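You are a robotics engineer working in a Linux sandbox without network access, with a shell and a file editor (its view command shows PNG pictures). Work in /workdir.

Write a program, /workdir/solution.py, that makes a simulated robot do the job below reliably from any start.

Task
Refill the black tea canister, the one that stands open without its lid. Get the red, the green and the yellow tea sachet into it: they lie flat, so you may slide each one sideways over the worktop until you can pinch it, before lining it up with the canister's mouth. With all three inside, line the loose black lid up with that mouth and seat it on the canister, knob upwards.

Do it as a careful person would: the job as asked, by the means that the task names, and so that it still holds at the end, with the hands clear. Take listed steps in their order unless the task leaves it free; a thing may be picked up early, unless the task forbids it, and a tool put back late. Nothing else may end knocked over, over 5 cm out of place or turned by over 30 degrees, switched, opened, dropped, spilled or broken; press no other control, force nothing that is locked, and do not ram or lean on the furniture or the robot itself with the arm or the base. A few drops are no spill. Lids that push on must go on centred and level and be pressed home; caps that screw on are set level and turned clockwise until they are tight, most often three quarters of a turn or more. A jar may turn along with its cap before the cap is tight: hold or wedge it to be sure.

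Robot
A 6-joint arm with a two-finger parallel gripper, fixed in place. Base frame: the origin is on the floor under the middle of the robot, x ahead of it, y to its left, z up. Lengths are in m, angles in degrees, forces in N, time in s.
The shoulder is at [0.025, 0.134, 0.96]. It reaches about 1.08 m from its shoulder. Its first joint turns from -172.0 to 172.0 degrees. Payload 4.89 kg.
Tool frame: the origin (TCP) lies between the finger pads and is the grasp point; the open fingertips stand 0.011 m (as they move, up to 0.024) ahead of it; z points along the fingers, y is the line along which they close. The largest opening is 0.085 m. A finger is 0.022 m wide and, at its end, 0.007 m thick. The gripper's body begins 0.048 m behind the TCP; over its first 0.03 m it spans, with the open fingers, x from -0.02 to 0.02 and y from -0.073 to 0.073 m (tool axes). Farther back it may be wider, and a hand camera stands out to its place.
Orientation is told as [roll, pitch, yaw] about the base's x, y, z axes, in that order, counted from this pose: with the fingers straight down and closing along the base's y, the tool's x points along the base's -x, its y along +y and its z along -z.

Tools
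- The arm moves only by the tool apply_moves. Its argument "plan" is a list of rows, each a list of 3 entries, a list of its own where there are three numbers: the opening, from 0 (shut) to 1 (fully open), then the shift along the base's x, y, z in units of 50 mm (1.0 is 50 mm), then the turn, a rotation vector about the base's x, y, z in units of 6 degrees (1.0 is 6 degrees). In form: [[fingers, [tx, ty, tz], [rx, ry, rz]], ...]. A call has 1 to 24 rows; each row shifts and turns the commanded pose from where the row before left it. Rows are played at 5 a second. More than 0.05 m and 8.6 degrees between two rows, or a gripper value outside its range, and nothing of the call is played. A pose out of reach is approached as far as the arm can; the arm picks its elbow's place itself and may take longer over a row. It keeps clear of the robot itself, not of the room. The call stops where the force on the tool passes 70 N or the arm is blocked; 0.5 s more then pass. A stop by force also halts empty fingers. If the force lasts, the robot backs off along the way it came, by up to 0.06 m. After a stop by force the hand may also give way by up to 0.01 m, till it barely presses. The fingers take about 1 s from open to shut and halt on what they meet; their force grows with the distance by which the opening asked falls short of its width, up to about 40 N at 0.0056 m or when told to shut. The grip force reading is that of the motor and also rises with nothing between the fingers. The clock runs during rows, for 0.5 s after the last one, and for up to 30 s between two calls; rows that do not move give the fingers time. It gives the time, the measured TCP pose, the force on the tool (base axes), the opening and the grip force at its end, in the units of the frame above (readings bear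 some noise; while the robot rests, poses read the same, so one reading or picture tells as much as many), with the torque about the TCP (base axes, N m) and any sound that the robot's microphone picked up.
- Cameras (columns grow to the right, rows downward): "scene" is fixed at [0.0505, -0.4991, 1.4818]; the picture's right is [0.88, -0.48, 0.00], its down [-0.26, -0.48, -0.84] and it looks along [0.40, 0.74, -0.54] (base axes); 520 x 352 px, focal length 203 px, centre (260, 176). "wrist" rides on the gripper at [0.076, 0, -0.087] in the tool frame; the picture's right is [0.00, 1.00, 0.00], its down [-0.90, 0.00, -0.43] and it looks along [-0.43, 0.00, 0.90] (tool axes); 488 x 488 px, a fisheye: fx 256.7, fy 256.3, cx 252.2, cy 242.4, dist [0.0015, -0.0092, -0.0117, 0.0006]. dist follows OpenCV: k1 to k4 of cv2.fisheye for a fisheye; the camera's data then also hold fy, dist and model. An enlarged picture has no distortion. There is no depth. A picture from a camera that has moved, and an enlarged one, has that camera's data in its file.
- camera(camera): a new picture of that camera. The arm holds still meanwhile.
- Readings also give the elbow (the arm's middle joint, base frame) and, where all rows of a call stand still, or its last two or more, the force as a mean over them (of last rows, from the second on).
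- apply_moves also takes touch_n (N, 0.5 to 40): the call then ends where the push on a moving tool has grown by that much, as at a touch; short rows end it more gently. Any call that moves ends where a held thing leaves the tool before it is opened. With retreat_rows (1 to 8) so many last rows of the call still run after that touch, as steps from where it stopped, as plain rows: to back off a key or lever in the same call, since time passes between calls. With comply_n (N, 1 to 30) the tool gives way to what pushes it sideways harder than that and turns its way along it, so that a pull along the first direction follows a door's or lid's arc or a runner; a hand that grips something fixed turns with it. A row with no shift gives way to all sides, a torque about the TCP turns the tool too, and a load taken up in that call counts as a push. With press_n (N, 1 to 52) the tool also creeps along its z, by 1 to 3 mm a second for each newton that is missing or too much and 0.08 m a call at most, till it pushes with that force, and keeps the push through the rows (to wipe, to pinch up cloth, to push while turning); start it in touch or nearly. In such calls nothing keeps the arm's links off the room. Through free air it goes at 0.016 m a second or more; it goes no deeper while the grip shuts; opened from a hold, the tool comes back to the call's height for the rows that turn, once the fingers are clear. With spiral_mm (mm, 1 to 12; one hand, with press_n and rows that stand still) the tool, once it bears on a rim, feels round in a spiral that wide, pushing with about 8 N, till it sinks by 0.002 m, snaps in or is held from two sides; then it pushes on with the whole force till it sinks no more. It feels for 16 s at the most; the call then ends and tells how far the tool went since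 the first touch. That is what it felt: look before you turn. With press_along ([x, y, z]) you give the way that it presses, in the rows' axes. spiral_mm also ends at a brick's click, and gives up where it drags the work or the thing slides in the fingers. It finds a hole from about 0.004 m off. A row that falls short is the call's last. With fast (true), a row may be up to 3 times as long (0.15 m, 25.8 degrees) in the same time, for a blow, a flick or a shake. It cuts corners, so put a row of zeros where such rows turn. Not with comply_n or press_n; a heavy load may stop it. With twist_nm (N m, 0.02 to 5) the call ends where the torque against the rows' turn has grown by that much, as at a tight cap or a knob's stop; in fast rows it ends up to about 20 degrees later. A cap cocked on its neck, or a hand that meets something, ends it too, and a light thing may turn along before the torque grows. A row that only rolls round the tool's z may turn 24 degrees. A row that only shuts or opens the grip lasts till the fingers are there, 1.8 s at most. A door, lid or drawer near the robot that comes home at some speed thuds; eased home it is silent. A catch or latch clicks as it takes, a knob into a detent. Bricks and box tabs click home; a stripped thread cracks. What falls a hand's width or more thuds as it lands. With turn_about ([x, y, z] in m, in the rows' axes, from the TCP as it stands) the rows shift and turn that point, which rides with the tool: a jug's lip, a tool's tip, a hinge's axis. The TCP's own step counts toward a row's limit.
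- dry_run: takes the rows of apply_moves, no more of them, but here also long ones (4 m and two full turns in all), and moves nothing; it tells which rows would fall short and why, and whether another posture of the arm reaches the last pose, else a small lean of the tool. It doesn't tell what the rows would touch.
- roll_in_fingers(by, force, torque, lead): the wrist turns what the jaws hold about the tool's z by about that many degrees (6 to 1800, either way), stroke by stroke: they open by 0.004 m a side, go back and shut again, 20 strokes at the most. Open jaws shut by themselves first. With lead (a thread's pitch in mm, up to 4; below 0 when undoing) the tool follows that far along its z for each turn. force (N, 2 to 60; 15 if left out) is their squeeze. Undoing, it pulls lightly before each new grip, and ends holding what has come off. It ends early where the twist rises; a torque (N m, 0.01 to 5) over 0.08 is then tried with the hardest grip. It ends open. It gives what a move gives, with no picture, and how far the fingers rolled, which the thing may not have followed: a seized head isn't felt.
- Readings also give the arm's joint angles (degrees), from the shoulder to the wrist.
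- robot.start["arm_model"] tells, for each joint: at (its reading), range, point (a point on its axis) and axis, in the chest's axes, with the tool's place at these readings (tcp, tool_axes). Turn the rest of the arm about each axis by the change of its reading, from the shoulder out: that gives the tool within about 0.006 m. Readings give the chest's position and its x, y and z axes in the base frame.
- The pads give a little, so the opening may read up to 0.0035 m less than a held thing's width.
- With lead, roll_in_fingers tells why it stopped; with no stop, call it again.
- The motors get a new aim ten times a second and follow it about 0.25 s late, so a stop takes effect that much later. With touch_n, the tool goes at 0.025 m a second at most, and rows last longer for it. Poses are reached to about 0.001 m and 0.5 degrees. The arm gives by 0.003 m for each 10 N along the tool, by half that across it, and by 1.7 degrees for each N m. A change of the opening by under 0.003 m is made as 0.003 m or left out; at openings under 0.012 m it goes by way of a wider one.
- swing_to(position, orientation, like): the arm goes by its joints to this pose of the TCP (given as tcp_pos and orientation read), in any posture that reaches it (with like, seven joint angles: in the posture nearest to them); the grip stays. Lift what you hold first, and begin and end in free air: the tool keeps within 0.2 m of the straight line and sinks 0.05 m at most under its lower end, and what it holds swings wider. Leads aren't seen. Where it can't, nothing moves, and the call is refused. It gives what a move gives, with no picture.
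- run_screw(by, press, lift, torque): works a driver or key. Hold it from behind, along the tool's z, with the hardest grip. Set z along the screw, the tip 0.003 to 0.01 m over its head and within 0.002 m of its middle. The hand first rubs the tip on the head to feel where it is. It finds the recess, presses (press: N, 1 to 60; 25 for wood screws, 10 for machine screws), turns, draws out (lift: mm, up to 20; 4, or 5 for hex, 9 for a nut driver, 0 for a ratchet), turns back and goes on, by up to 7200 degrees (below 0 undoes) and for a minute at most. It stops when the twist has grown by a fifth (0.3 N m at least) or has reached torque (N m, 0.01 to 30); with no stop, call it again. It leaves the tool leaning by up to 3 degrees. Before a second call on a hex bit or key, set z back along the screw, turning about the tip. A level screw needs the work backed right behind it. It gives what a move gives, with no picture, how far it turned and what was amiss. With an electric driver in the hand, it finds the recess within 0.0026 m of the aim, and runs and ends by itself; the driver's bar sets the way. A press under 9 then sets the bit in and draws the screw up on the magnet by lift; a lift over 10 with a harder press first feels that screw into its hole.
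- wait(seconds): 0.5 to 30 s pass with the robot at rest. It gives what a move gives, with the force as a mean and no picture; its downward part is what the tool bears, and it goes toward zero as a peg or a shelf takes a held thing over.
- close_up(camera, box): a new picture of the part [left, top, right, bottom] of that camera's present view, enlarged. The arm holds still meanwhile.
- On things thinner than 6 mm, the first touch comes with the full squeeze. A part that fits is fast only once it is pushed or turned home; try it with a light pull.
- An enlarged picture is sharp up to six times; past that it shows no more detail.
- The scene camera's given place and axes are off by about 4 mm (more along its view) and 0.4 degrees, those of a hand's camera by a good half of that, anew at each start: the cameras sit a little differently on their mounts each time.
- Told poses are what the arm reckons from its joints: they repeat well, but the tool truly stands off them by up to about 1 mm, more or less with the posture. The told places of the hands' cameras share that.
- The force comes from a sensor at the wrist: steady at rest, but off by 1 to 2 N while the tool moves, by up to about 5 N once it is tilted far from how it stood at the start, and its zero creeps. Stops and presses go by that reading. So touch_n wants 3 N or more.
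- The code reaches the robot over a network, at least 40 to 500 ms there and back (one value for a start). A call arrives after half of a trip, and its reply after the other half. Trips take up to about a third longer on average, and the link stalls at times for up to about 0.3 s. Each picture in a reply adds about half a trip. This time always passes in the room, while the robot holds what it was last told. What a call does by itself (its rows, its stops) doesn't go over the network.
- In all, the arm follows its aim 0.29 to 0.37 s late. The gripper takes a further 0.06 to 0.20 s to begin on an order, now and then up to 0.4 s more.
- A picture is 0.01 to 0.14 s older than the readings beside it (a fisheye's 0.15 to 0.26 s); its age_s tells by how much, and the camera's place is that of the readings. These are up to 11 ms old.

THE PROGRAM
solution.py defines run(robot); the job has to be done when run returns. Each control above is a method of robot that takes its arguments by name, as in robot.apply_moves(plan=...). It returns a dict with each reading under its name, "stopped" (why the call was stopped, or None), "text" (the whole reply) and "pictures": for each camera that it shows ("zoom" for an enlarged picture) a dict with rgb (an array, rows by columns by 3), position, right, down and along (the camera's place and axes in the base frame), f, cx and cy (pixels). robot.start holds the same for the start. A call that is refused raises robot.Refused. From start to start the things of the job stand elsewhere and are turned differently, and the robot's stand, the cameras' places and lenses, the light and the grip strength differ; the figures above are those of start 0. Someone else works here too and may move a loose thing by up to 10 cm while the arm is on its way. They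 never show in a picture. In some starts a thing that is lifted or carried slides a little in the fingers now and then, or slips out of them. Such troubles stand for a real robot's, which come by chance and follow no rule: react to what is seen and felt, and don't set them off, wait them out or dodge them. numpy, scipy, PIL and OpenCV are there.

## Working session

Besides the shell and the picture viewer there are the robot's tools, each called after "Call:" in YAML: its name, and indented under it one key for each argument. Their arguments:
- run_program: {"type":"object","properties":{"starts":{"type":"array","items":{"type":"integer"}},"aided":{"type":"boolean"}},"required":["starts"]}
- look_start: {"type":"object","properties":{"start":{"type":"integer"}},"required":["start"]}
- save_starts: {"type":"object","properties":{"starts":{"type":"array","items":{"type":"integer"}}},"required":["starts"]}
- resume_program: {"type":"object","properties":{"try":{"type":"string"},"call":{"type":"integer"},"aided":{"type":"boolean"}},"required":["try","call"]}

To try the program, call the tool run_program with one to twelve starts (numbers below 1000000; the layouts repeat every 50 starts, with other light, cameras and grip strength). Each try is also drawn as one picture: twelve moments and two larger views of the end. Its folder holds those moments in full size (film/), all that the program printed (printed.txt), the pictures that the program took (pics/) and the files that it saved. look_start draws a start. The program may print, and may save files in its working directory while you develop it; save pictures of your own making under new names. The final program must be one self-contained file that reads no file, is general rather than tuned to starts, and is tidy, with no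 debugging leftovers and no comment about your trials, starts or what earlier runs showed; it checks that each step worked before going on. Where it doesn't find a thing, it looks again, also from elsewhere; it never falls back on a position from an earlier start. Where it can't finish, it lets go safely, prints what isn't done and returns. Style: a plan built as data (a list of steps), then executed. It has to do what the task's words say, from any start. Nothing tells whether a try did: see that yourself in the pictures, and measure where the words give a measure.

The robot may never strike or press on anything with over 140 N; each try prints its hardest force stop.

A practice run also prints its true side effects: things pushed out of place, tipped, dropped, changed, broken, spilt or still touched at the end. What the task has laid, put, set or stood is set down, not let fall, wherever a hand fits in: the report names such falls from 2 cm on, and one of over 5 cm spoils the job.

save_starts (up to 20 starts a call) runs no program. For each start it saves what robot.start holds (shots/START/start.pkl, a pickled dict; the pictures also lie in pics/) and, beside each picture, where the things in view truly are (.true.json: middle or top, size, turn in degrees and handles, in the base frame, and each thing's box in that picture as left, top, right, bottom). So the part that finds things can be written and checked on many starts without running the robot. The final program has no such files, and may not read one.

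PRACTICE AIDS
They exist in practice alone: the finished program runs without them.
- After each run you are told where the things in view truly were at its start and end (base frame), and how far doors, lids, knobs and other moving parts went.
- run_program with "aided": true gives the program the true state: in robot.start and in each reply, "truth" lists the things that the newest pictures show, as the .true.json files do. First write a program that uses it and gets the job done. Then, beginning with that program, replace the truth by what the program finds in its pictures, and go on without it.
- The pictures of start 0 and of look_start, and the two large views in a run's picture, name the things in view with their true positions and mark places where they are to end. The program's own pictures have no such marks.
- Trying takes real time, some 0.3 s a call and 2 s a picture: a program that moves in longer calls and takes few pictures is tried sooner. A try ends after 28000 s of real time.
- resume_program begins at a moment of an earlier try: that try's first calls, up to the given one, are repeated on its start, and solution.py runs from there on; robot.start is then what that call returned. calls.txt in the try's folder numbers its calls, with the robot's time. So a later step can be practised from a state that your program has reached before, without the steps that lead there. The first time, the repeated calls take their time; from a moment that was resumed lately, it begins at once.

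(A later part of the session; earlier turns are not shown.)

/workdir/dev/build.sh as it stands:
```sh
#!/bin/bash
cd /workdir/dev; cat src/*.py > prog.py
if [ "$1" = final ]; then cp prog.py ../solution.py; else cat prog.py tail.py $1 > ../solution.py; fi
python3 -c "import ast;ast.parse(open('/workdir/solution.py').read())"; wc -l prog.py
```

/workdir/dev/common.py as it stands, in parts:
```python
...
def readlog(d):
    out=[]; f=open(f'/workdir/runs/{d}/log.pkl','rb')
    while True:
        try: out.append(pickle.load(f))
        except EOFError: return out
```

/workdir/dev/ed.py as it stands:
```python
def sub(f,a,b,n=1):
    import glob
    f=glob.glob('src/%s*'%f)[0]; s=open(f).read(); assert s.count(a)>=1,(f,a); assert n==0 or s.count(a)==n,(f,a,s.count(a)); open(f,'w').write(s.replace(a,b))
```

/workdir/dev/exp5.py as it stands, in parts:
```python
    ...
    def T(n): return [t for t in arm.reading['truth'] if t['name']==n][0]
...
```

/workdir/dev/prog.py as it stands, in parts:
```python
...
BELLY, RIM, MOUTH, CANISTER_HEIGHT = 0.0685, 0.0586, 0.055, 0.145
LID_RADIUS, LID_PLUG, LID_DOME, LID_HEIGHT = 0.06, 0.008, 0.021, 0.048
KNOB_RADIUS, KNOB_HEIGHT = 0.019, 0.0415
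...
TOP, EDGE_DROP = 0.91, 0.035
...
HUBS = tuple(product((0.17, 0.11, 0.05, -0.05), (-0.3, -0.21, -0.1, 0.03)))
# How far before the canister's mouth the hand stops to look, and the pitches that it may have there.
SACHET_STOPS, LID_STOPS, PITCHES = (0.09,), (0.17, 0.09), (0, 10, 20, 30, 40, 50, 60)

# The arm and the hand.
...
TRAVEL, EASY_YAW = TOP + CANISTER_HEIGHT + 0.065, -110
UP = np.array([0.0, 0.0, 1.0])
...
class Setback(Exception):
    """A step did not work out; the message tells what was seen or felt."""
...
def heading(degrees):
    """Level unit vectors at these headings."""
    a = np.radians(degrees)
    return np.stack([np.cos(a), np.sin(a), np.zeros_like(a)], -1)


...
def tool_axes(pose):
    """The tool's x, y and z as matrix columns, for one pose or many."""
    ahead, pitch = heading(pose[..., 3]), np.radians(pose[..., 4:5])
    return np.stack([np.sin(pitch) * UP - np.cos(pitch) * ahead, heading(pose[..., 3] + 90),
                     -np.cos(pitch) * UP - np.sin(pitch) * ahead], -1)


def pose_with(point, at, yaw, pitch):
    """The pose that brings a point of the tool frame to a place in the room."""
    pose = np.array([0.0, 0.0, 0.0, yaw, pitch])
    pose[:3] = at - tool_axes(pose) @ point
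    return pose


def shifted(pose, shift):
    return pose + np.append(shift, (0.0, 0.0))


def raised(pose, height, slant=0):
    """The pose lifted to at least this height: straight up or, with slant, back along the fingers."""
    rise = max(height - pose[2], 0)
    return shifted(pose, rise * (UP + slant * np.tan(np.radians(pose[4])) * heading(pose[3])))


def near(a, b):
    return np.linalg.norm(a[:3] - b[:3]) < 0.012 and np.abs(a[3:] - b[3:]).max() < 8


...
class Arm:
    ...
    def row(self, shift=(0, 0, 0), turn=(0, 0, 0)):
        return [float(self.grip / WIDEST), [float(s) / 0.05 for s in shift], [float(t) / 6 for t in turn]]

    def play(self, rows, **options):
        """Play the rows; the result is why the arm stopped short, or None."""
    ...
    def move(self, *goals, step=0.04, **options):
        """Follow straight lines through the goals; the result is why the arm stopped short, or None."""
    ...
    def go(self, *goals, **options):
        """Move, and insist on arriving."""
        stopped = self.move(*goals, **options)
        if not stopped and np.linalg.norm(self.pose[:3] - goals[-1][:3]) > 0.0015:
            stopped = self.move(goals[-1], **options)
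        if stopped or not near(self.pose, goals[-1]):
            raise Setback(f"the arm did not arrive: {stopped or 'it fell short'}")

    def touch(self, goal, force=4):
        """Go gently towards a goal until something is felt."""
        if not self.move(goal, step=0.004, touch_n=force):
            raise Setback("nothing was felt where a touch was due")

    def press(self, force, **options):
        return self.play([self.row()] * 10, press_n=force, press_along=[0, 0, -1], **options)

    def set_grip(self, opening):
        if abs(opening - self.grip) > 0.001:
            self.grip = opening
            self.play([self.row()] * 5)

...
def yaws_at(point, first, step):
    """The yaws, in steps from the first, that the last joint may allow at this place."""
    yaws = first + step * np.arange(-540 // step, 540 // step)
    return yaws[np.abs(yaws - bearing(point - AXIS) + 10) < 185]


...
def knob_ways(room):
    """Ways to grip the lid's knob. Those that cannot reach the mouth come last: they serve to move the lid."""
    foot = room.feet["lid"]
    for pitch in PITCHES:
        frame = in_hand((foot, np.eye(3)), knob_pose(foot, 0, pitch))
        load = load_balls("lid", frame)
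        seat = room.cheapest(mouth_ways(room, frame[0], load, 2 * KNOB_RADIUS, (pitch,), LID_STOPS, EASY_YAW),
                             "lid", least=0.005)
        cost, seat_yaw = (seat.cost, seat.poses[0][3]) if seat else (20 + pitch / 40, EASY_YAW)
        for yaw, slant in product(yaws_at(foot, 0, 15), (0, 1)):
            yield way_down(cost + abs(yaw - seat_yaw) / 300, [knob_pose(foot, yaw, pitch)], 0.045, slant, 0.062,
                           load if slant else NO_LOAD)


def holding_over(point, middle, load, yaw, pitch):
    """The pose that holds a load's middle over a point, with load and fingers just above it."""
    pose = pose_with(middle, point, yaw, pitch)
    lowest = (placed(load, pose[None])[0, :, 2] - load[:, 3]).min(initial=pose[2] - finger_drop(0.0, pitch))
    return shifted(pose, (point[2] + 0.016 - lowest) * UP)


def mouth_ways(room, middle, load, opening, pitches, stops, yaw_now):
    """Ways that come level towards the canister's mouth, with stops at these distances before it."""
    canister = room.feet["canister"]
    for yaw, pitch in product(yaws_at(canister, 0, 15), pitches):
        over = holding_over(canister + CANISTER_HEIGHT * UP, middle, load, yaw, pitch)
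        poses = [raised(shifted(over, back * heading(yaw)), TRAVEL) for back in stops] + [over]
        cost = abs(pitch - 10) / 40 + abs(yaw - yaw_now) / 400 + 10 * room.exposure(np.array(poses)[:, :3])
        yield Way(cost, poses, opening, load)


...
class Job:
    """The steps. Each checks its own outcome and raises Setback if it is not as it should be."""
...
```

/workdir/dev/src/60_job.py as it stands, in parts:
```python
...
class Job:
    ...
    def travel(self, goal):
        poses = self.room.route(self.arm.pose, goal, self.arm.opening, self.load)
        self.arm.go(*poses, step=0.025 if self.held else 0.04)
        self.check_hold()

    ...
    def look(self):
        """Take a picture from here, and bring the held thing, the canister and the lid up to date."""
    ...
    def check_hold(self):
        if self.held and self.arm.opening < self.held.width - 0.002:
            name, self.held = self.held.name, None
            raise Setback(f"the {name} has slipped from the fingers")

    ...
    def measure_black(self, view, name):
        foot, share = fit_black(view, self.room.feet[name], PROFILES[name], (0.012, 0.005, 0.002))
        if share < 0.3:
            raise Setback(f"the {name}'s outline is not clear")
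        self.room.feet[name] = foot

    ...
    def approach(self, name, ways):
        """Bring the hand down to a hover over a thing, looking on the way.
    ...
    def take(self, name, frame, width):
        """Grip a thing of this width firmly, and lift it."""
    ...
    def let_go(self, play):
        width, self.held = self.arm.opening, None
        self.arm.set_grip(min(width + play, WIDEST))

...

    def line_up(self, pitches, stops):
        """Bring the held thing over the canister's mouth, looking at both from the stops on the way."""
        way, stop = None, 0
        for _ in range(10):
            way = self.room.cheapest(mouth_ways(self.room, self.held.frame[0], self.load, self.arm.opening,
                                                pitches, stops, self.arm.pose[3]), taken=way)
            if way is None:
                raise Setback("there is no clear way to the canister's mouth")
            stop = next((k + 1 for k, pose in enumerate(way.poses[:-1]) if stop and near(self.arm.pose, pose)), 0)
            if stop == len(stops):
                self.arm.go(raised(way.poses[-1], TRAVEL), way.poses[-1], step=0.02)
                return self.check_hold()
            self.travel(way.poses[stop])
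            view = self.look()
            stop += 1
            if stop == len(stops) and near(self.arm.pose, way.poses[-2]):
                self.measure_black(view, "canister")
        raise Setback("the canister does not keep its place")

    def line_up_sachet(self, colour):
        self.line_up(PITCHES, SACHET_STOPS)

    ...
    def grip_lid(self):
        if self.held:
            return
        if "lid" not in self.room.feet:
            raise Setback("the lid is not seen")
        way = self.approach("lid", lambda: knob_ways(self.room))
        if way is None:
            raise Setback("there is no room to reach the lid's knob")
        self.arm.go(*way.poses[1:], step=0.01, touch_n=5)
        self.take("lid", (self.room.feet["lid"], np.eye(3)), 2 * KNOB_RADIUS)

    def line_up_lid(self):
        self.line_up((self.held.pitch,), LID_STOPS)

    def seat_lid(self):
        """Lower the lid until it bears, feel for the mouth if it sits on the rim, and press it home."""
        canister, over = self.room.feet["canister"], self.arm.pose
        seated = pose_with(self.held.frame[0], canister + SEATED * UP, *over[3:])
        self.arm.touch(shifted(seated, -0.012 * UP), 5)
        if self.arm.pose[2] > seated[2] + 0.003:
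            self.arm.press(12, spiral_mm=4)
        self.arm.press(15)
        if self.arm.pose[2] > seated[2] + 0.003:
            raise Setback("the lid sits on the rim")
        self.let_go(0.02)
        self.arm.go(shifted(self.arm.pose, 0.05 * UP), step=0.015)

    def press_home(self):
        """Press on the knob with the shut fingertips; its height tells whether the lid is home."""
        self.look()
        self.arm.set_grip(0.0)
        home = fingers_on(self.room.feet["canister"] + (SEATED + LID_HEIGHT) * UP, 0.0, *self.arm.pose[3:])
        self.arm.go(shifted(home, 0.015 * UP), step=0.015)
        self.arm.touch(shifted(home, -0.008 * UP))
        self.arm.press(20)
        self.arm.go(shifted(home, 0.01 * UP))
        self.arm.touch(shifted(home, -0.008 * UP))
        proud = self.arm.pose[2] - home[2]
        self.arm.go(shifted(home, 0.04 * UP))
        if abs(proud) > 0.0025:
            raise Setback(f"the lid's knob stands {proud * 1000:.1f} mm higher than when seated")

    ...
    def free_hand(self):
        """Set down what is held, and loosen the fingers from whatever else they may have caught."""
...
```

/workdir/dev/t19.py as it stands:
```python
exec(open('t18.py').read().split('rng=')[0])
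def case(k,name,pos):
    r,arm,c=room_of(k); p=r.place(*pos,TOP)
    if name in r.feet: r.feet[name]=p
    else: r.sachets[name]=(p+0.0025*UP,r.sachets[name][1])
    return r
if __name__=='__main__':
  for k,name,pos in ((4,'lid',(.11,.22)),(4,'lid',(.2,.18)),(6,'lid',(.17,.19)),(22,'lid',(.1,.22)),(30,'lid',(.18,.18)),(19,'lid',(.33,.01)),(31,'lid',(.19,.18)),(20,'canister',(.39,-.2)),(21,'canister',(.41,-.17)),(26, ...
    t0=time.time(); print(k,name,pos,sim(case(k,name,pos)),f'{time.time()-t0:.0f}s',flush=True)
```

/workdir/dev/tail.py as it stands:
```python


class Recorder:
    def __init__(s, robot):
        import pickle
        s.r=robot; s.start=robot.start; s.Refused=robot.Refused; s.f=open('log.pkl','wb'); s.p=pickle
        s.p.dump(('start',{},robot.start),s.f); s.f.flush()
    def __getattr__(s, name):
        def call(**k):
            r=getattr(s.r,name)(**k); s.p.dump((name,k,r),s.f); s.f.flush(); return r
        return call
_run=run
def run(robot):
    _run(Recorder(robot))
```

```bash
cd /workdir/dev; cat ed.py; wc -l plan_lib.py t1[7-9].py t2*.py; cat plan_lib.py t21.py; cat seat.py
```

```text
def sub(f,a,b,n=1):
    import glob
    f=glob.glob('src/%s*'%f)[0]; s=open(f).read(); assert s.count(a)>=1,(f,a); assert n==0 or s.count(a)==n,(f,a,s.count(a)); open(f,'w').write(s.replace(a,b))
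  28 plan_lib.py
  11 t17.py
  59 t18.py
   9 t19.py
   8 t2.py
  11 t20.py
  16 t21.py
 142 total
from common import load
import time,sys
exec(open('prog.py').read())
np.set_printoptions(precision=2,suppress=True,linewidth=200)
NM={'red':'black tea sachet','green':'green tea sachet','yellow':'camomile sachet'}
class Fake:
    def __init__(s,st): s.start=st
def room_of(k):
    s,T=load(k); arm=Arm(Fake(s)); r=Room(); (o,ax),c=find_corner(arm.first_view)
    ax=np.array([heading(45.),heading(-45.),UP]).T; l=o@ax; l[0]=0.53+0.05*round((l[0]-0.53)/0.05); l[1]=0.282+0.05*round((l[1]-0.28)/0.05); r.kitchen=(ax@l,ax)
    r.feet={'closed 1':r.place(0.47,0.02,TOP),'closed 2':r.place(0.48,0.17,TOP),'kettle':r.place(0.215,0.345,TOP)}
    for a,b in(('canister','tea canister'),('lid','tea canister lid')):
        if b in T: r.feet[a]=np.append(T[b]['centre'][:2],TOP)
    for c_,n in NM.items():
        if n in T: r.sachets[c_]=(np.append(T[n]['centre'][:2],TOP+0.0025),Rotation.from_euler('z',T[n]['yaw'],degrees=True).as_matrix())
    return r,arm,c
def spare(r,w,skip):
    return r.spare(np.vstack([between(a,b,0.02,10) for a,b in zip(w.poses,w.poses[1:])]),w.opening,w.load,skip).min()*1000
def why(r,w,skip):
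    poses=np.vstack([between(a,b,0.02,10) for a,b in zip(w.poses,w.poses[1:])])
    st,roll,links=arm_posture(poses); balls=np.vstack([hand_balls(w.opening),w.load]); rad=np.append(balls[:,3],np.full(links.shape[1],LINK_RADIUS))
    P=np.hstack([placed(balls,poses),links]); out={'reach':(REACH-st.max())/2,'roll':(ROLL_LIMIT-abs(roll).max())/500}
    for i,b in enumerate(FITTINGS): out[['wall','cup','sink','tap'][i]]=(box_gap(r.local(P),*b)-rad).min()
    for n,f in r.feet.items():
        if n!=skip: out[n]=min((cone_gap(r.local(P),r.local(f)+(a,b,0),*c)-rad).min() for a,b,*c in KEEP_OUT[n.split()[0]])
    for n,(o,ax) in r.sachets.items():
        if n!=skip: out[n]=(box_gap((P-o)@ax,-SACHET/2,SACHET/2)-0.002-rad).min()
    return {k:round(float(v)*1000) for k,v in out.items() if v<0.004}
exec(open('t19.py').read().split('if __na'+'me')[0])
def slides(r,col):
    out=f'{r.local(r.sachets[col][0])[:2]}'
    for n in range(6):
        t0=time.time(); w=r.cheapest(pinch_ways(col,r.sachets[col]),col)
        if w: return out+f' pinch p{w.poses[2][4]:.0f} s{spare(r,w,col):.0f}'
        t1=time.time(); s=r.cheapest(slide_ways(r,col),col)
        if s is None: return out+' NOSLIDE'
        o,ax=r.sachets[col]; r.sachets[col]=(o+(s.poses[3]-s.poses[2])[:3]*0.85,ax); out+=f' ({t1-t0:.1f}+{time.time()-t1:.1f}s p{s.poses[2][4]:.0f})>{r.local(r.sachets[col][0])[:2]}'
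    return out+' NOPINCH'
for k,col,name,pos in ((10,'yellow',None,0),(29,'red',None,0),(10,'yellow','canister',(.24,-.2)),(10,'yellow','yellow',(.4,-.1)),(10,'yellow','yellow',(.36,-.18)),(10,'yellow','yellow',(.34,-.03)),(17,'yellow','yellow',(.35,-.1)),(18,'red','canister',(.13,-.22)),(3,'green','canister',(.25,-.2)),(9,'yellow','canister',(.24,-.11)),(31,'green','canister',(.31,-.13))):
    r=case(k,name,pos) if name else room_of(k)[0]
    for c in HUES:
        if c==col: break
        r.sachets.pop(c,None)
    print(k,'can',r.local(r.feet['canister'])[:2],slides(r,col),flush=True)
from common import *
import sys
for d in sys.argv[1:]:
    L=readlog(d)
    for i,(n,k,r) in enumerate(L):
        if k.get('touch_n')==5 and r['stopped'] and 0.03<r['opening']<0.04 or k.get('spiral_mm'):
            T={t['name']:np.array(t['centre']) for t in r['truth']}; P={t['name']:np.array(t['centre']) for t in L[i-1][2]['truth']}
            print(d,i,'spiral' if k.get('spiral_mm') else 'touch',np.round((T['tea canister lid']-T['tea canister'])*1000-[0,0,89]),'before',np.round((P['tea canister lid']-P['tea canister'])[:2]*1000),r['orientation'],str(r['stopped'])[18:60] if k.get('spiral_mm') else '')
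```

```bash
cd /workdir/dev; python3 - <<'E'
from ed import sub
sub('10','''# How far before the canister's mouth the hand stops to look, and the pitches that it may have there.
SACHET_STOPS, LID_STOPS, PITCHES = (0.09,), (0.17, 0.09), (0, 10, 20, 30, 40, 50, 60)
''','''# The approach to the canister's mouth: how far before it the hand stops to look, and by how much it tilts the thing.
Approach = namedtuple("Approach", "stops tilt")
FOR_SACHET, FOR_LID, PITCHES = Approach((0.09,), 0), Approach((0.17, 0.09), 7), (0, 10, 20, 30, 40, 50, 60)
''')
sub('55','(pitch,), LID_STOPS, EASY_YAW)','(pitch,), FOR_LID, EASY_YAW)')
sub('55','''def mouth_ways(room, middle, load, opening, pitches, stops, yaw_now):
    """Ways that come level towards the canister's mouth, with stops at these distances before it."""
    canister = room.feet["canister"]
    for yaw, pitch in product(yaws_at(canister, 0, 15), pitches):
        over = holding_over(canister + CANISTER_HEIGHT * UP, middle, load, yaw, pitch)
        poses = [raised(shifted(over, back * heading(yaw)), TRAVEL) for back in stops] + [over]
''','''def mouth_ways(room, middle, load, opening, pitches, approach, yaw_now):
    """Ways that come level towards the canister's mouth: the stops, the pose over it, and that pose tilted."""
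    mouth = room.feet["canister"] + CANISTER_HEIGHT * UP
    for yaw, pitch in product(yaws_at(mouth, 0, 15), pitches):
        over, tilted = (holding_over(mouth, middle, load, yaw, pitch + tilt) for tilt in (0, approach.tilt))
        poses = [raised(shifted(over, back * heading(yaw)), TRAVEL) for back in approach.stops] + [over, tilted]
''')
sub('60','''    def line_up(self, pitches, stops):''','''    def line_up(self, pitches, approach):''')
sub('60','''                                                pitches, stops, self.arm.pose[3]), taken=way)
            if way is None:
                raise Setback("there is no clear way to the canister's mouth")
            stop = next((k + 1 for k, pose in enumerate(way.poses[:-1]) if stop and near(self.arm.pose, pose)), 0)
            if stop == len(stops):
                self.arm.go(raised(way.poses[-1], TRAVEL), way.poses[-1], step=0.02)
                return self.check_hold()
            self.travel(way.poses[stop])
            view = self.look()
            stop += 1
            if stop == len(stops) and near(self.arm.pose, way.poses[-2]):
                self.measure_black(view, "canister")
''','''                                                pitches, approach, self.arm.pose[3]), taken=way)
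            if way is None:
                raise Setback("there is no clear way to the canister's mouth")
            *stops, over, _ = way.poses
            passed = next((k + 1 for k, pose in enumerate(stops) if passed and near(self.arm.pose, pose)), 0)
            if passed == len(stops):
                self.arm.go(raised(over, TRAVEL), over, step=0.02)
                return self.check_hold()
            self.travel(stops[passed])
            view = self.look()
            passed += 1
            if passed == len(stops):
                self.measure_black(view, "canister")
''')
sub('60','''        way, stop = None, 0
''','''        way, passed = None, 0
''')
sub('60','self.line_up(PITCHES, SACHET_STOPS)','self.line_up(PITCHES, FOR_SACHET)')
sub('60','self.line_up((self.held.pitch,), LID_STOPS)','self.line_up((self.held.pitch,), FOR_LID)')
s=open('src/60_job.py').read()
a=s.index('    def seat_lid(self):'); b=s.index('    def press_home(self):')
s=s[:a]+'''    def seat_lid(self):
        """Dip the lid's near edge into the mouth, draw it against the wall there, level it and press it in."""
        over, middle = self.arm.pose, self.held.frame[0]
        ahead, mouth = heading(over[3]), self.room.feet["canister"] + CANISTER_HEIGHT * UP
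        dipped = pose_with(middle, mouth - 0.009 * ahead, over[3], over[4] + FOR_LID.tilt)
        self.arm.go(shifted(dipped, 0.016 * UP))
        self.arm.touch(shifted(dipped, -0.012 * UP), step=0.001)
        self.check_hold()
        self.arm.move(shifted(self.arm.pose, 0.001 * UP))
        self.arm.move(shifted(self.arm.pose, 0.013 * ahead), step=0.003, touch_n=8)
        pose, edge = self.arm.pose, middle + MOUTH * ahead @ tool_axes(over)
        self.arm.move(pose_with(edge, pose[:3] + tool_axes(pose) @ edge, *over[3:]), step=0.001, touch_n=6)
        self.arm.press(15)
        self.let_go(0.02)
        self.arm.go(shifted(self.arm.pose, 0.05 * UP), step=0.015)

'''+s[b:]
open('src/60_job.py','w').write(s)
sub('60','''        self.take("lid", (self.room.feet["lid"], np.eye(3)), 2 * KNOB_RADIUS)
''','''        foot = self.room.feet["lid"]
        self.take("lid", (foot, np.eye(3)), 2 * KNOB_RADIUS)
        if foot[2] > TOP + LID_HEIGHT:
            self.free_hand()
            raise Setback("the lid was taken askew off the canister, and is set down to be taken level")
''')
sub('40','''    def touch(self, goal, force=4):
        """Go gently towards a goal until something is felt."""
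        if not self.move(goal, step=0.004, touch_n=force):''','''    def touch(self, goal, step=0.004):
        """Go gently towards a goal until something is felt."""
        if not self.move(goal, step=step, touch_n=4):''')
sub('40','''    def press(self, force, **options):
        return self.play([self.row()] * 10, press_n=force, press_along=[0, 0, -1], **options)''','''    def press(self, force):
        self.play([self.row()] * 10, press_n=force, press_along=[0, 0, -1])''')
E
grep -n "touch(" src/*; ./build.sh; cat t17.py t19.py t20.py; grep -n "LID_STOPS\|SACHET_STOPS" *.py | cut -c1-80
```

```text
src/40_arm.py:62:    def touch(self, goal, step=0.004):
src/60_job.py:191:        self.arm.touch(shifted(start, -0.004 * UP))
src/60_job.py:216:        self.arm.touch(shifted(grip, -0.006 * UP))
src/60_job.py:293:        self.arm.touch(shifted(dipped, -0.012 * UP), step=0.001)
src/60_job.py:309:        self.arm.touch(shifted(home, -0.008 * UP))
src/60_job.py:312:        self.arm.touch(shifted(home, -0.008 * UP))
1209 prog.py
exec(open('plan_lib.py').read())
for k in range(35):
    r,arm,c=room_of(k); line=f'{k:2d} {(r.kitchen[0]@r.kitchen[1])[:2]}'; here=arm.pose
    seq=(OVERVIEW,PLAIN_SPOT)+SURVEY_SPOTS+SEARCH_SPOTS
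    for d,t,u,yaw,p in seq:
        g0=pose_with(arm.mount[0],r.place(d,t,u),yaw+45,p); g=within_reach(g0); w=Way(0,[g,g],WIDEST,NO_LOAD)
        line+=f' | {np.linalg.norm(g-g0)*1000:.0f} {why(r,w,None) or ""}'
        try: line+=f'r{len(r.route(here,g,WIDEST,NO_LOAD))}'
        except Setback: line+='NOROUTE'
        here=g
    print(line)
exec(open('t18.py').read().split('rng=')[0])
def case(k,name,pos):
    r,arm,c=room_of(k); p=r.place(*pos,TOP)
    if name in r.feet: r.feet[name]=p
    else: r.sachets[name]=(p+0.0025*UP,r.sachets[name][1])
    return r
if __name__=='__main__':
  for k,name,pos in ((4,'lid',(.11,.22)),(4,'lid',(.2,.18)),(6,'lid',(.17,.19)),(22,'lid',(.1,.22)),(30,'lid',(.18,.18)),(19,'lid',(.33,.01)),(31,'lid',(.19,.18)),(20,'canister',(.39,-.2)),(21,'canister',(.41,-.17)),(26,'canister',(.43,-.2)),(27,'canister',(.44,-.13)),(29,'canister',(.4,-.25)),(31,'canister',(.41,-.13)),(10,'canister',(.24,-.2)),(10,'yellow',(.4,-.1)),(17,'yellow',(.35,-.1))):
    t0=time.time(); print(k,name,pos,sim(case(k,name,pos)),f'{time.time()-t0:.0f}s',flush=True)
exec(open('t19.py').read().split('if __na'+'me')[0])
for k,name,pos in ((20,'canister',(.39,-.2)),(21,'canister',(.41,-.17))):
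    r=case(k,name,pos); r.sachets={}
    w=r.cheapest(knob_ways(r),'lid'); g=w.poses[2]; fr=in_hand((r.feet.pop('lid'),np.eye(3)),g); ld=load_balls('lid',fr)
    m=r.cheapest(mouth_ways(r,fr[0],ld,0.038,(g[4],),LID_STOPS,g[3])); print(g,r.local(g[:3]),m.poses[0],r.local(m.poses[0][:3]),why(r,m,None))
    start=shifted(g,0.03*UP); goal=m.poses[0]
    for slant in (0,1):
        up=raised(start,TRAVEL,slant); print(slant,why(r,Way(0,[start,up],0.038,ld),None),why(r,Way(0,[up,goal],0.038,ld),None))
        for spot in HUBS:
            hub=r.place(*spot,max(min(up[2],goal[2]),TRAVEL)); P=[up,np.append(hub,up[3:]),np.append(hub,goal[3:]),goal]
            print('   ',spot,[why(r,Way(0,[a,b],0.038,ld),None) for a,b in zip(P,P[1:])])
t18.py:21:        m=r.cheapest(mouth_ways(r,fr[0],ld,0.062,PITCHES,SACHET_STOPS,
t18.py:32:        m=r.cheapest(mouth_ways(r,fr[0],ld,0.038,(g[4],),LID_STOPS,g[3
t20.py:5:    m=r.cheapest(mouth_ways(r,fr[0],ld,0.038,(g[4],),LID_STOPS,g[3])); 
t_plan.py:34:        if r.cheapest(mouth_ways(r,fr[0],load_balls('lid',fr),0.038
```

```bash
cd /workdir/dev; sed -i 's/LID_STOPS/FOR_LID/; s/SACHET_STOPS/FOR_SACHET/' t18.py t20.py; cat t18.py; time python3 t19.py 2>&1 | cut -c1-170
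```

```text
exec(open('plan_lib.py').read())
import copy
RAD={'canister':0.0685,'closed':0.0685,'lid':0.06,'kettle':0.095}
def ok(r,name,p):
    l=r.local(p); rad=RAD.get(name,0.042)
    if l[0]<rad*0.6 or l[0]>0.595-rad or l[1]<-0.342+rad: return False
    for n,f in r.feet.items():
        if n!=name and np.linalg.norm((f-p)[:2])<rad+RAD[kind(n)]+0.008: return False
    return all(np.linalg.norm((f[0]-p)[:2])>rad+0.045 for n,f in r.sachets.items() if n!=name)
def sim(r):
    out=[]
    for col in list(r.sachets):
        for n in range(6):
            w=r.cheapest(pinch_ways(col,r.sachets[col]),col)
            if w: break
            s=r.cheapest(slide_ways(r,col),col)
            if s is None: out.append(f'{col} NOSLIDE {r.local(r.sachets[col][0])[:2]}'); break
            o,ax=r.sachets[col]; r.sachets[col]=(o+(s.poses[3]-s.poses[2])[:3]*0.85,ax); out.append(f'{col} slide')
        if not w: out.append(f'{col} NOPINCH'); r.sachets.pop(col); continue
        g=w.poses[2]; fr=in_hand(r.sachets.pop(col),g); ld=load_balls(col,fr)
        m=r.cheapest(mouth_ways(r,fr[0],ld,0.062,PITCHES,FOR_SACHET,g[3]))
        if m is None: out.append('NOMOUTH'); continue
        try:
            P=r.route(shifted(g,0.03*UP),m.poses[0],0.062,ld); e=r.exposure(np.array(P+m.poses)[:,:3])-r.exposure(g[:3])
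            if e>0.03: out.append(f'exp{e:.2f}')
        except Setback: out.append('NOROUTE')
    if 'lid' not in r.feet: return out
    for n in range(3):
        w=r.cheapest(knob_ways(r),'lid')
        if w is None: out.append(f'NOKNOB {r.local(r.feet["lid"])[:2]}'); break
        g=w.poses[2]; fr=in_hand((r.feet.pop('lid'),np.eye(3)),g); ld=load_balls('lid',fr)
        m=r.cheapest(mouth_ways(r,fr[0],ld,0.038,(g[4],),FOR_LID,g[3]))
        if m is None:
            t0=time.time(); m=r.cheapest(set_down_ways(r,fr[0],ld,g[4],g[3]))
            if m is None: out.append('NOSETDOWN'); break
            r.feet['lid']=np.append((m.poses[2][:3]+tool_axes(m.poses[2])@fr[0])[:2],TOP); out.append(f'relocate {r.local(r.feet["lid"])[:2]} {time.time()-t0:.1f}s'); done=False
        else: done=True
        try: r.route(shifted(g,0.03*UP),m.poses[0],0.038,ld)
        except Setback: out.append('lid NOROUTE')
        if done: break
    else: out.append('NOSEAT')
    return out
rng=np.random.default_rng(int(sys.argv[1]))
for k in range(int(sys.argv[1])%2,35,2):
    r0,arm,c=room_of(k)
    if k==24: continue
    for name in (None,'canister','canister','lid','lid','red','green','yellow'):
        r=copy.deepcopy(r0)
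        if name:
            if name not in r.feet and name not in r.sachets: continue
            p0=r.feet[name] if name in r.feet else r.sachets[name][0]
            for _ in range(100):
                p=p0+rng.uniform(0.05,0.1)*heading(rng.uniform(0,360))
                if ok(r,name,p): break
            else: continue
            if name in r.feet: r.feet[name]=p
            else: r.sachets[name]=(p,r.sachets[name][1])
        cl=r.local(r.feet['canister'])[:2]; out=sim(r)
        if out: print(k,name,'can',cl,f"d{np.linalg.norm((r.feet['canister']-AXIS)[:2]):.2f}",out,flush=True)
4 lid (0.11, 0.22) [] 3s
4 lid (0.2, 0.18) [] 3s
6 lid (0.17, 0.19) [] 4s
22 lid (0.1, 0.22) [] 2s
30 lid (0.18, 0.18) [] 3s
19 lid (0.33, 0.01) [] 3s
31 lid (0.19, 0.18) [] 4s
20 canister (0.39, -0.2) ['exp0.06', 'exp0.06'] 5s
21 canister (0.41, -0.17) [] 7s
26 canister (0.43, -0.2) [] 7s
27 canister (0.44, -0.13) [] 7s
29 canister (0.4, -0.25) [] 6s
31 canister (0.41, -0.13) [] 5s
10 canister (0.24, -0.2) ['yellow slide'] 13s
10 yellow (0.4, -0.1) ['yellow slide', 'yellow slide', 'yellow slide'] 19s
17 yellow (0.35, -0.1) ['yellow slide'] 9s
real	1m43.013s
user	1m23.063s
sys	0m0.695s
```

Call:
run_program:
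  starts: [29,10,6,20,31,24]
  aided: true

```text
start 29: the program ran to its end; ended at 346 s after 120 calls; force stops 0; side effects: none; picture: runs/023_start29/film.png
truly, at the start (base frame, m): black tea sachet middle [0.831, 0.48, 0.912], turned -69.0 degrees; tea canister middle [0.744, 0.584, 0.982], turned -44.0 degrees; green tea sachet middle [0.739, 0.347, 0.912], turned -82.0 degrees; camomile sachet middle [0.775, 0.229, 0.912], turned -93.0 degrees; tea canister lid middle [0.885, 0.13, 0.934], turned -106.0 degrees
truly, at the end (base frame, m): tea canister middle [0.799, 0.628, 0.982], turned -46.0 degrees; tea canister lid middle [0.799, 0.627, 1.071], turned -106.0 degrees; sugar canister lid middle [1.06, 0.495, 1.071], turned -45.0 degrees; sugar canister middle [1.06, 0.495, 0.982], turned -45.0 degrees; kettle switch middle [1.008, 0.113, 0.948], turned to 0.0 degrees (shut 0.0, open 14.0)
truly, parts that move: dishwasher program dial turns from 0 (shut) to 240 (open) degrees: -0 at the start, -0 to -0 on the way, -0 at the end; kettle lid turns from 0 (shut) to 82 (open) degrees: -0 at the start, -0 to -0 on the way, -0 at the end; kettle switch turns from 0 (shut) to 14 (open) degrees: 0 at the start, 0 to 0 on the way, 0 at the end; soap pump slides from 0 (shut) to 14 (open) mm: -0 at the start, -0 to -0 on the way, -0 at the end; dishwasher power button slides from 0 (shut) to 2 (open) mm: -0 at the start, -0 to -0 on the way, -0 at the end
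Done: the worktop is surveyed.
Done: the red sachet is in the canister.
Done: the green sachet is in the canister.
Done: the yellow sachet is in the canister.
Done: the lid is seated.
Done: the hand is clear.

start 10: the program ran to its end; ended at 444 s after 175 calls; force stops 0; side effects: none; picture: runs/023_start10/film.png
truly, at the start (base frame, m): black tea sachet middle [0.465, 0.47, 0.912], turned -179.0 degrees; tea canister middle [0.632, 0.4, 0.982], turned -45.0 degrees; green tea sachet middle [0.611, 0.242, 0.912], turned 149.0 degrees; camomile sachet middle [0.724, 0.49, 0.912], turned 129.0 degrees; tea canister lid middle [0.79, 0.263, 0.934], turned -66.0 degrees
truly, at the end (base frame, m): tea canister middle [0.636, 0.387, 0.982], turned -44.0 degrees; tea canister lid middle [0.635, 0.387, 1.071], turned -66.0 degrees; sugar canister lid middle [0.919, 0.495, 1.071], turned -45.0 degrees; sugar canister middle [0.919, 0.495, 0.982], turned -45.0 degrees; coffee canister lid middle [1.032, 0.396, 1.071], turned -45.0 degrees; kettle switch middle [0.867, 0.113, 0.948], turned to 0.0 degrees (shut 0.0, open 14.0); kettle lid middle [0.972, 0.081, 1.125], turned to -0.0 degrees (shut 0.0, open 82.0)
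truly, parts that move: dishwasher program dial turns from 0 (shut) to 240 (open) degrees: -0 at the start, -0 to -0 on the way, -0 at the end; kettle switch turns from 0 (shut) to 14 (open) degrees: 0 at the start, 0 to 0 on the way, 0 at the end; kettle lid turns from 0 (shut) to 82 (open) degrees: -0 at the start, -0 to -0 on the way, -0 at the end
Done: the worktop is surveyed.
Done: the red sachet is in the canister.
Done: the green sachet is in the canister.
Done: the yellow sachet is in the canister.
Setback: the lid's knob stands 5.0 mm higher than when seated.
Setback: the lid was taken askew off the canister, and is set down to be taken level.
Done: the lid is seated.
Done: the hand is clear.

start 6: the program ran to its end; ended at 243 s after 102 calls; force stops 0; side effects: none; picture: runs/023_start6/film.png
truly, at the start (base frame, m): black tea sachet middle [0.558, 0.337, 0.912], turned -63.0 degrees; tea canister middle [0.783, 0.502, 0.982], turned 51.0 degrees; green tea sachet middle [0.757, 0.223, 0.912], turned -144.0 degrees; camomile sachet middle [0.695, 0.386, 0.912], turned 27.0 degrees; tea canister lid middle [0.94, 0.185, 0.934], turned -56.0 degrees
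truly, at the end (base frame, m): tea canister middle [0.781, 0.5, 0.982], turned 51.0 degrees; tea canister lid middle [0.781, 0.499, 1.071], turned -55.0 degrees; sugar canister lid middle [1.025, 0.46, 1.071], turned -45.0 degrees; sugar canister middle [1.025, 0.46, 0.982], turned -45.0 degrees; coffee canister lid middle [1.138, 0.361, 1.071], turned -45.0 degrees; kettle switch middle [0.973, 0.077, 0.948], turned to 0.0 degrees (shut 0.0, open 14.0); kettle lid middle [1.078, 0.046, 1.125], turned to -0.0 degrees (shut 0.0, open 82.0)
truly, parts that move: dishwasher program dial turns from 0 (shut) to 240 (open) degrees: -0 at the start, -0 to -0 on the way, -0 at the end; kettle switch turns from 0 (shut) to 14 (open) degrees: 0 at the start, 0 to 0 on the way, 0 at the end; kettle lid turns from 0 (shut) to 82 (open) degrees: -0 at the start, -0 to -0 on the way, -0 at the end; dishwasher power button slides from 0 (shut) to 2 (open) mm: -0 at the start, -0 to -0 on the way, -0 at the end; right sink cupboard door turns from 0 (shut) to 95 (open) degrees: 0 at the start, 0 to 0 on the way, 0 at the end
Done: the worktop is surveyed.
Done: the red sachet is in the canister.
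Done: the green sachet is in the canister.
Done: the yellow sachet is in the canister.
Done: the lid is seated.
Done: the hand is clear.

start 20: the program ran to its end; ended at 301 s after 104 calls; force stops 0; side effects: none; picture: runs/023_start20/film.png
truly, at the start (base frame, m): black tea sachet middle [0.727, 0.301, 0.912], turned 114.0 degrees; tea canister middle [0.75, 0.524, 0.982], turned -45.0 degrees; green tea sachet middle [0.662, 0.402, 0.912], turned -76.0 degrees; camomile sachet middle [0.854, 0.429, 0.912], turned -11.0 degrees; tea canister lid middle [0.856, 0.216, 0.934], turned -44.0 degrees
truly, at the end (base frame, m): tea canister middle [0.749, 0.521, 0.982], turned -45.0 degrees; tea canister lid middle [0.748, 0.52, 1.071], turned -44.0 degrees; sugar canister lid middle [0.99, 0.495, 1.071], turned -45.0 degrees; sugar canister middle [0.99, 0.495, 0.982], turned -45.0 degrees; coffee canister lid middle [1.103, 0.396, 1.071], turned -45.0 degrees; kettle switch middle [0.938, 0.113, 0.948], turned to 0.0 degrees (shut 0.0, open 14.0); kettle lid middle [1.043, 0.081, 1.125], turned to -0.0 degrees (shut 0.0, open 82.0)
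truly, parts that move: dishwasher program dial turns from 0 (shut) to 240 (open) degrees: -0 at the start, -0 to -0 on the way, -0 at the end; kettle switch turns from 0 (shut) to 14 (open) degrees: 0 at the start, 0 to 0 on the way, 0 at the end; kettle lid turns from 0 (shut) to 82 (open) degrees: -0 at the start, -0 to -0 on the way, -0 at the end
Done: the worktop is surveyed.
Done: the red sachet is in the canister.
Done: the green sachet is in the canister.
Done: the yellow sachet is in the canister.
Done: the lid is seated.
Done: the hand is clear.

start 31: the program ran to its end; ended at 289 s after 105 calls; force stops 0; side effects: none; picture: runs/023_start31/film.png
truly, at the start (base frame, m): black tea sachet middle [0.556, 0.391, 0.912], turned -31.0 degrees; tea canister middle [0.772, 0.617, 0.982], turned -45.0 degrees; green tea sachet middle [0.657, 0.538, 0.912], turned 64.0 degrees; camomile sachet middle [0.733, 0.376, 0.912], turned 170.0 degrees; tea canister lid middle [0.836, 0.201, 0.934], turned -158.0 degrees
truly, at the end (base frame, m): tea canister middle [0.771, 0.614, 0.982], turned -45.0 degrees; tea canister lid middle [0.771, 0.613, 1.071], turned -154.0 degrees; sugar canister lid middle [0.99, 0.566, 1.071], turned -45.0 degrees; sugar canister middle [0.99, 0.566, 0.982], turned -45.0 degrees; coffee canister lid middle [1.103, 0.467, 1.071], turned -45.0 degrees; kettle switch middle [0.938, 0.184, 0.948], turned to 0.0 degrees (shut 0.0, open 14.0); kettle lid middle [1.043, 0.152, 1.125], turned to -0.0 degrees (shut 0.0, open 82.0)
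truly, parts that move: dishwasher program dial turns from 0 (shut) to 240 (open) degrees: -0 at the start, -0 to -0 on the way, -0 at the end; kettle switch turns from 0 (shut) to 14 (open) degrees: 0 at the start, 0 to 0 on the way, 0 at the end; kettle lid turns from 0 (shut) to 82 (open) degrees: -0 at the start, -0 to -0 on the way, -0 at the end; dishwasher power button slides from 0 (shut) to 2 (open) mm: -0 at the start, -0 to -0 on the way, -0 at the end
Done: the worktop is surveyed.
Done: the red sachet is in the canister.
Done: the green sachet is in the canister.
Done: the yellow sachet is in the canister.
Done: the lid is seated.
Done: the hand is clear.

start 24: the program ran to its end; ended at 243 s after 103 calls; force stops 0; side effects: none; picture: runs/023_start24/film.png
truly, at the start (base frame, m): black tea sachet middle [0.597, 0.38, 0.912], turned -79.0 degrees; tea canister middle [0.649, 0.532, 0.982], turned -142.0 degrees; green tea sachet middle [0.604, 0.201, 0.912], turned -125.0 degrees; camomile sachet middle [0.712, 0.301, 0.912], turned 95.0 degrees; tea canister lid middle [0.77, 0.094, 0.934], turned -46.0 degrees
truly, at the end (base frame, m): tea canister middle [0.648, 0.531, 0.982], turned -141.0 degrees; tea canister lid middle [0.648, 0.529, 1.071], turned -40.0 degrees; sugar canister lid middle [0.954, 0.46, 1.071], turned -45.0 degrees; sugar canister middle [0.954, 0.46, 0.982], turned -45.0 degrees; coffee canister lid middle [1.068, 0.361, 1.071], turned -45.0 degrees; kettle switch middle [0.902, 0.077, 0.948], turned to 0.0 degrees (shut 0.0, open 14.0); kettle lid middle [1.008, 0.046, 1.125], turned to -0.0 degrees (shut 0.0, open 82.0)
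truly, parts that move: dishwasher program dial turns from 0 (shut) to 240 (open) degrees: -0 at the start, -0 to -0 on the way, -0 at the end; kettle switch turns from 0 (shut) to 14 (open) degrees: 0 at the start, 0 to 0 on the way, 0 at the end; kettle lid turns from 0 (shut) to 82 (open) degrees: -0 at the start, -0 to -0 on the way, -0 at the end; dishwasher power button slides from 0 (shut) to 2 (open) mm: -0 at the start, -0 to -0 on the way, -0 at the end
Done: the worktop is surveyed.
Done: the red sachet is in the canister.
Done: the green sachet is in the canister.
Done: the yellow sachet is in the canister.
Done: the lid is seated.
Done: the hand is clear.
```

```bash
cd /workdir/dev; cat > seat.py <<'E'
from common import *
import sys
for d in sys.argv[1:]:
    L=readlog(d)
    def st(i):
        r=L[i][2]; T={t['name']:t for t in r.get('truth',[])}
        if 'tea canister lid' not in T or 'tea canister' not in T: return '?'
        a=np.radians(r['orientation'][2]); A=np.array([[np.cos(a),np.sin(a),0],[-np.sin(a),np.cos(a),0],[0,0,1]])
        o=A@((np.array(T['tea canister lid']['centre'])-T['tea canister']['centre'])*1000-[0,0,89])
        return ','.join(str(int(round(v))) for v in o)+f" t{T['tea canister lid']['tilt']}"+('*' if r.get('stopped') else '')
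    for i,(n,k,r) in enumerate(L):
        if k.get('press_n')==15: print(d,i,r['orientation'][1:],' | '.join(st(j) for j in range(i-7,i+1) if 'tcp_pos' in L[j][2]))
E
python3 seat.py 023_start{29,10,6,20,31,24}; python3 - <<'E'
from common import *
for d in ('023_start29','023_start10'):
  L=readlog(d); last={}
  for i,(n,k,r) in enumerate(L):
    for t in r.get('truth',[]):
        if t['name']=='tea canister':
            c=np.array(t['centre'])
            if 'c' in last and np.linalg.norm(c-last['c'])>0.003: print(d,i,n,last['c'],c,r.get('tcp_pos'))
            last['c']=c
E
```

```text
023_start29 104 [41.0, -119.6] 0,-1,25 t0 | -5,1,25 t7 | -5,1,6 t7* | -6,0,7 t7 | 4,1,7 t7 | 0,0,0 t0 | 1,0,0 t0
023_start10 99 [13.1, -74.9] -1,-1,25 t0 | -6,1,25 t7 | -6,0,6 t7* | -6,0,7 t7 | -3,-1,6 t7 | -5,-1,6 t4* | -3,-1,6 t6
023_start10 160 [9.8, -75.3] 0,1,25 t0 | -7,0,25 t7 | -6,0,6 t7* | -6,0,7 t7 | 4,0,6 t7 | -1,-1,1 t1 | -1,-1,0 t0
023_start6 86 [31.1, -134.9] -1,1,21 t0 | -7,0,21 t7 | -7,0,7 t7* | -7,0,7 t7 | 4,0,6 t7 | 0,0,1 t0 | 0,0,0 t0
023_start20 88 [30.6, -105.0] -1,0,24 t0 | -7,0,23 t7 | -6,-1,7 t7* | -6,-1,8 t7 | 4,1,7 t7 | 0,0,2 t0 | 0,0,0 t0
023_start31 89 [40.1, -104.8] 0,1,23 t1 | -6,0,23 t8 | -6,-1,7 t8* | -6,-1,7 t8 | 4,0,7 t8 | 1,0,0 t1 | 1,0,0 t0
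023_start24 87 [10.7, -120.4] -1,-1,24 t1 | -7,0,24 t8 | -7,0,7 t8* | -7,0,8 t8 | 4,0,9 t8 | 1,1,2 t1 | 1,1,0 t0
023_start29 12 apply_moves [0.744 0.584 0.982] [0.801 0.632 0.982] [0.8423, 0.4842, 1.1188]
023_start29 102 apply_moves [0.801 0.632 0.982] [0.799 0.628 0.982] [0.7935, 0.6174, 1.1015]
023_start10 97 apply_moves [0.632 0.4   0.982] [0.636 0.391 0.983] [0.6352, 0.3896, 1.101]
```

```bash
cd /workdir/dev; python3 - <<'E'
from ed import sub
sub('60','mouth - 0.009 * ahead','mouth - 0.008 * ahead')
sub('60','''        self.arm.move(shifted(self.arm.pose, 0.001 * UP))
        self.arm.move(shifted(self.arm.pose, 0.013 * ahead), step=0.003, touch_n=8)''','''        self.arm.move(shifted(self.arm.pose, 0.002 * UP))
        self.arm.move(shifted(self.arm.pose, 0.012 * ahead), step=0.003, touch_n=8)''')
sub('60','''        self.arm.press(15)
        self.let_go(0.02)''','''        self.arm.press(15)
        if self.arm.pose[2] < pose[2] - 0.02:
            raise Setback("the canister does not bear the lid")
        self.let_go(0.02)''')
sub('60','''        canister, over = self.room.feet["canister"], self.arm.pose
        poses = np.array([shifted(over, -depth''','''        canister, over = self.room.feet["canister"], self.arm.pose
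        self.look()
        if not np.allclose(self.room.feet["canister"], canister):
            raise Setback("the canister has been moved")
        poses = np.array([shifted(over, -depth''')
E
cat > exp6.py <<'E'

_travel=Job.travel; _drops={'lid':1,'green':1}
def travel(self,goal):
    _travel(self,goal)
    if self.held and _drops.get(self.held.name):
        _drops[self.held.name]-=1
        self.arm.set_grip(self.arm.opening+0.008); self.arm.set_grip(0.0); self.check_hold()
Job.travel=travel
E
./build.sh exp6.py
```

```text
1214 prog.py
```

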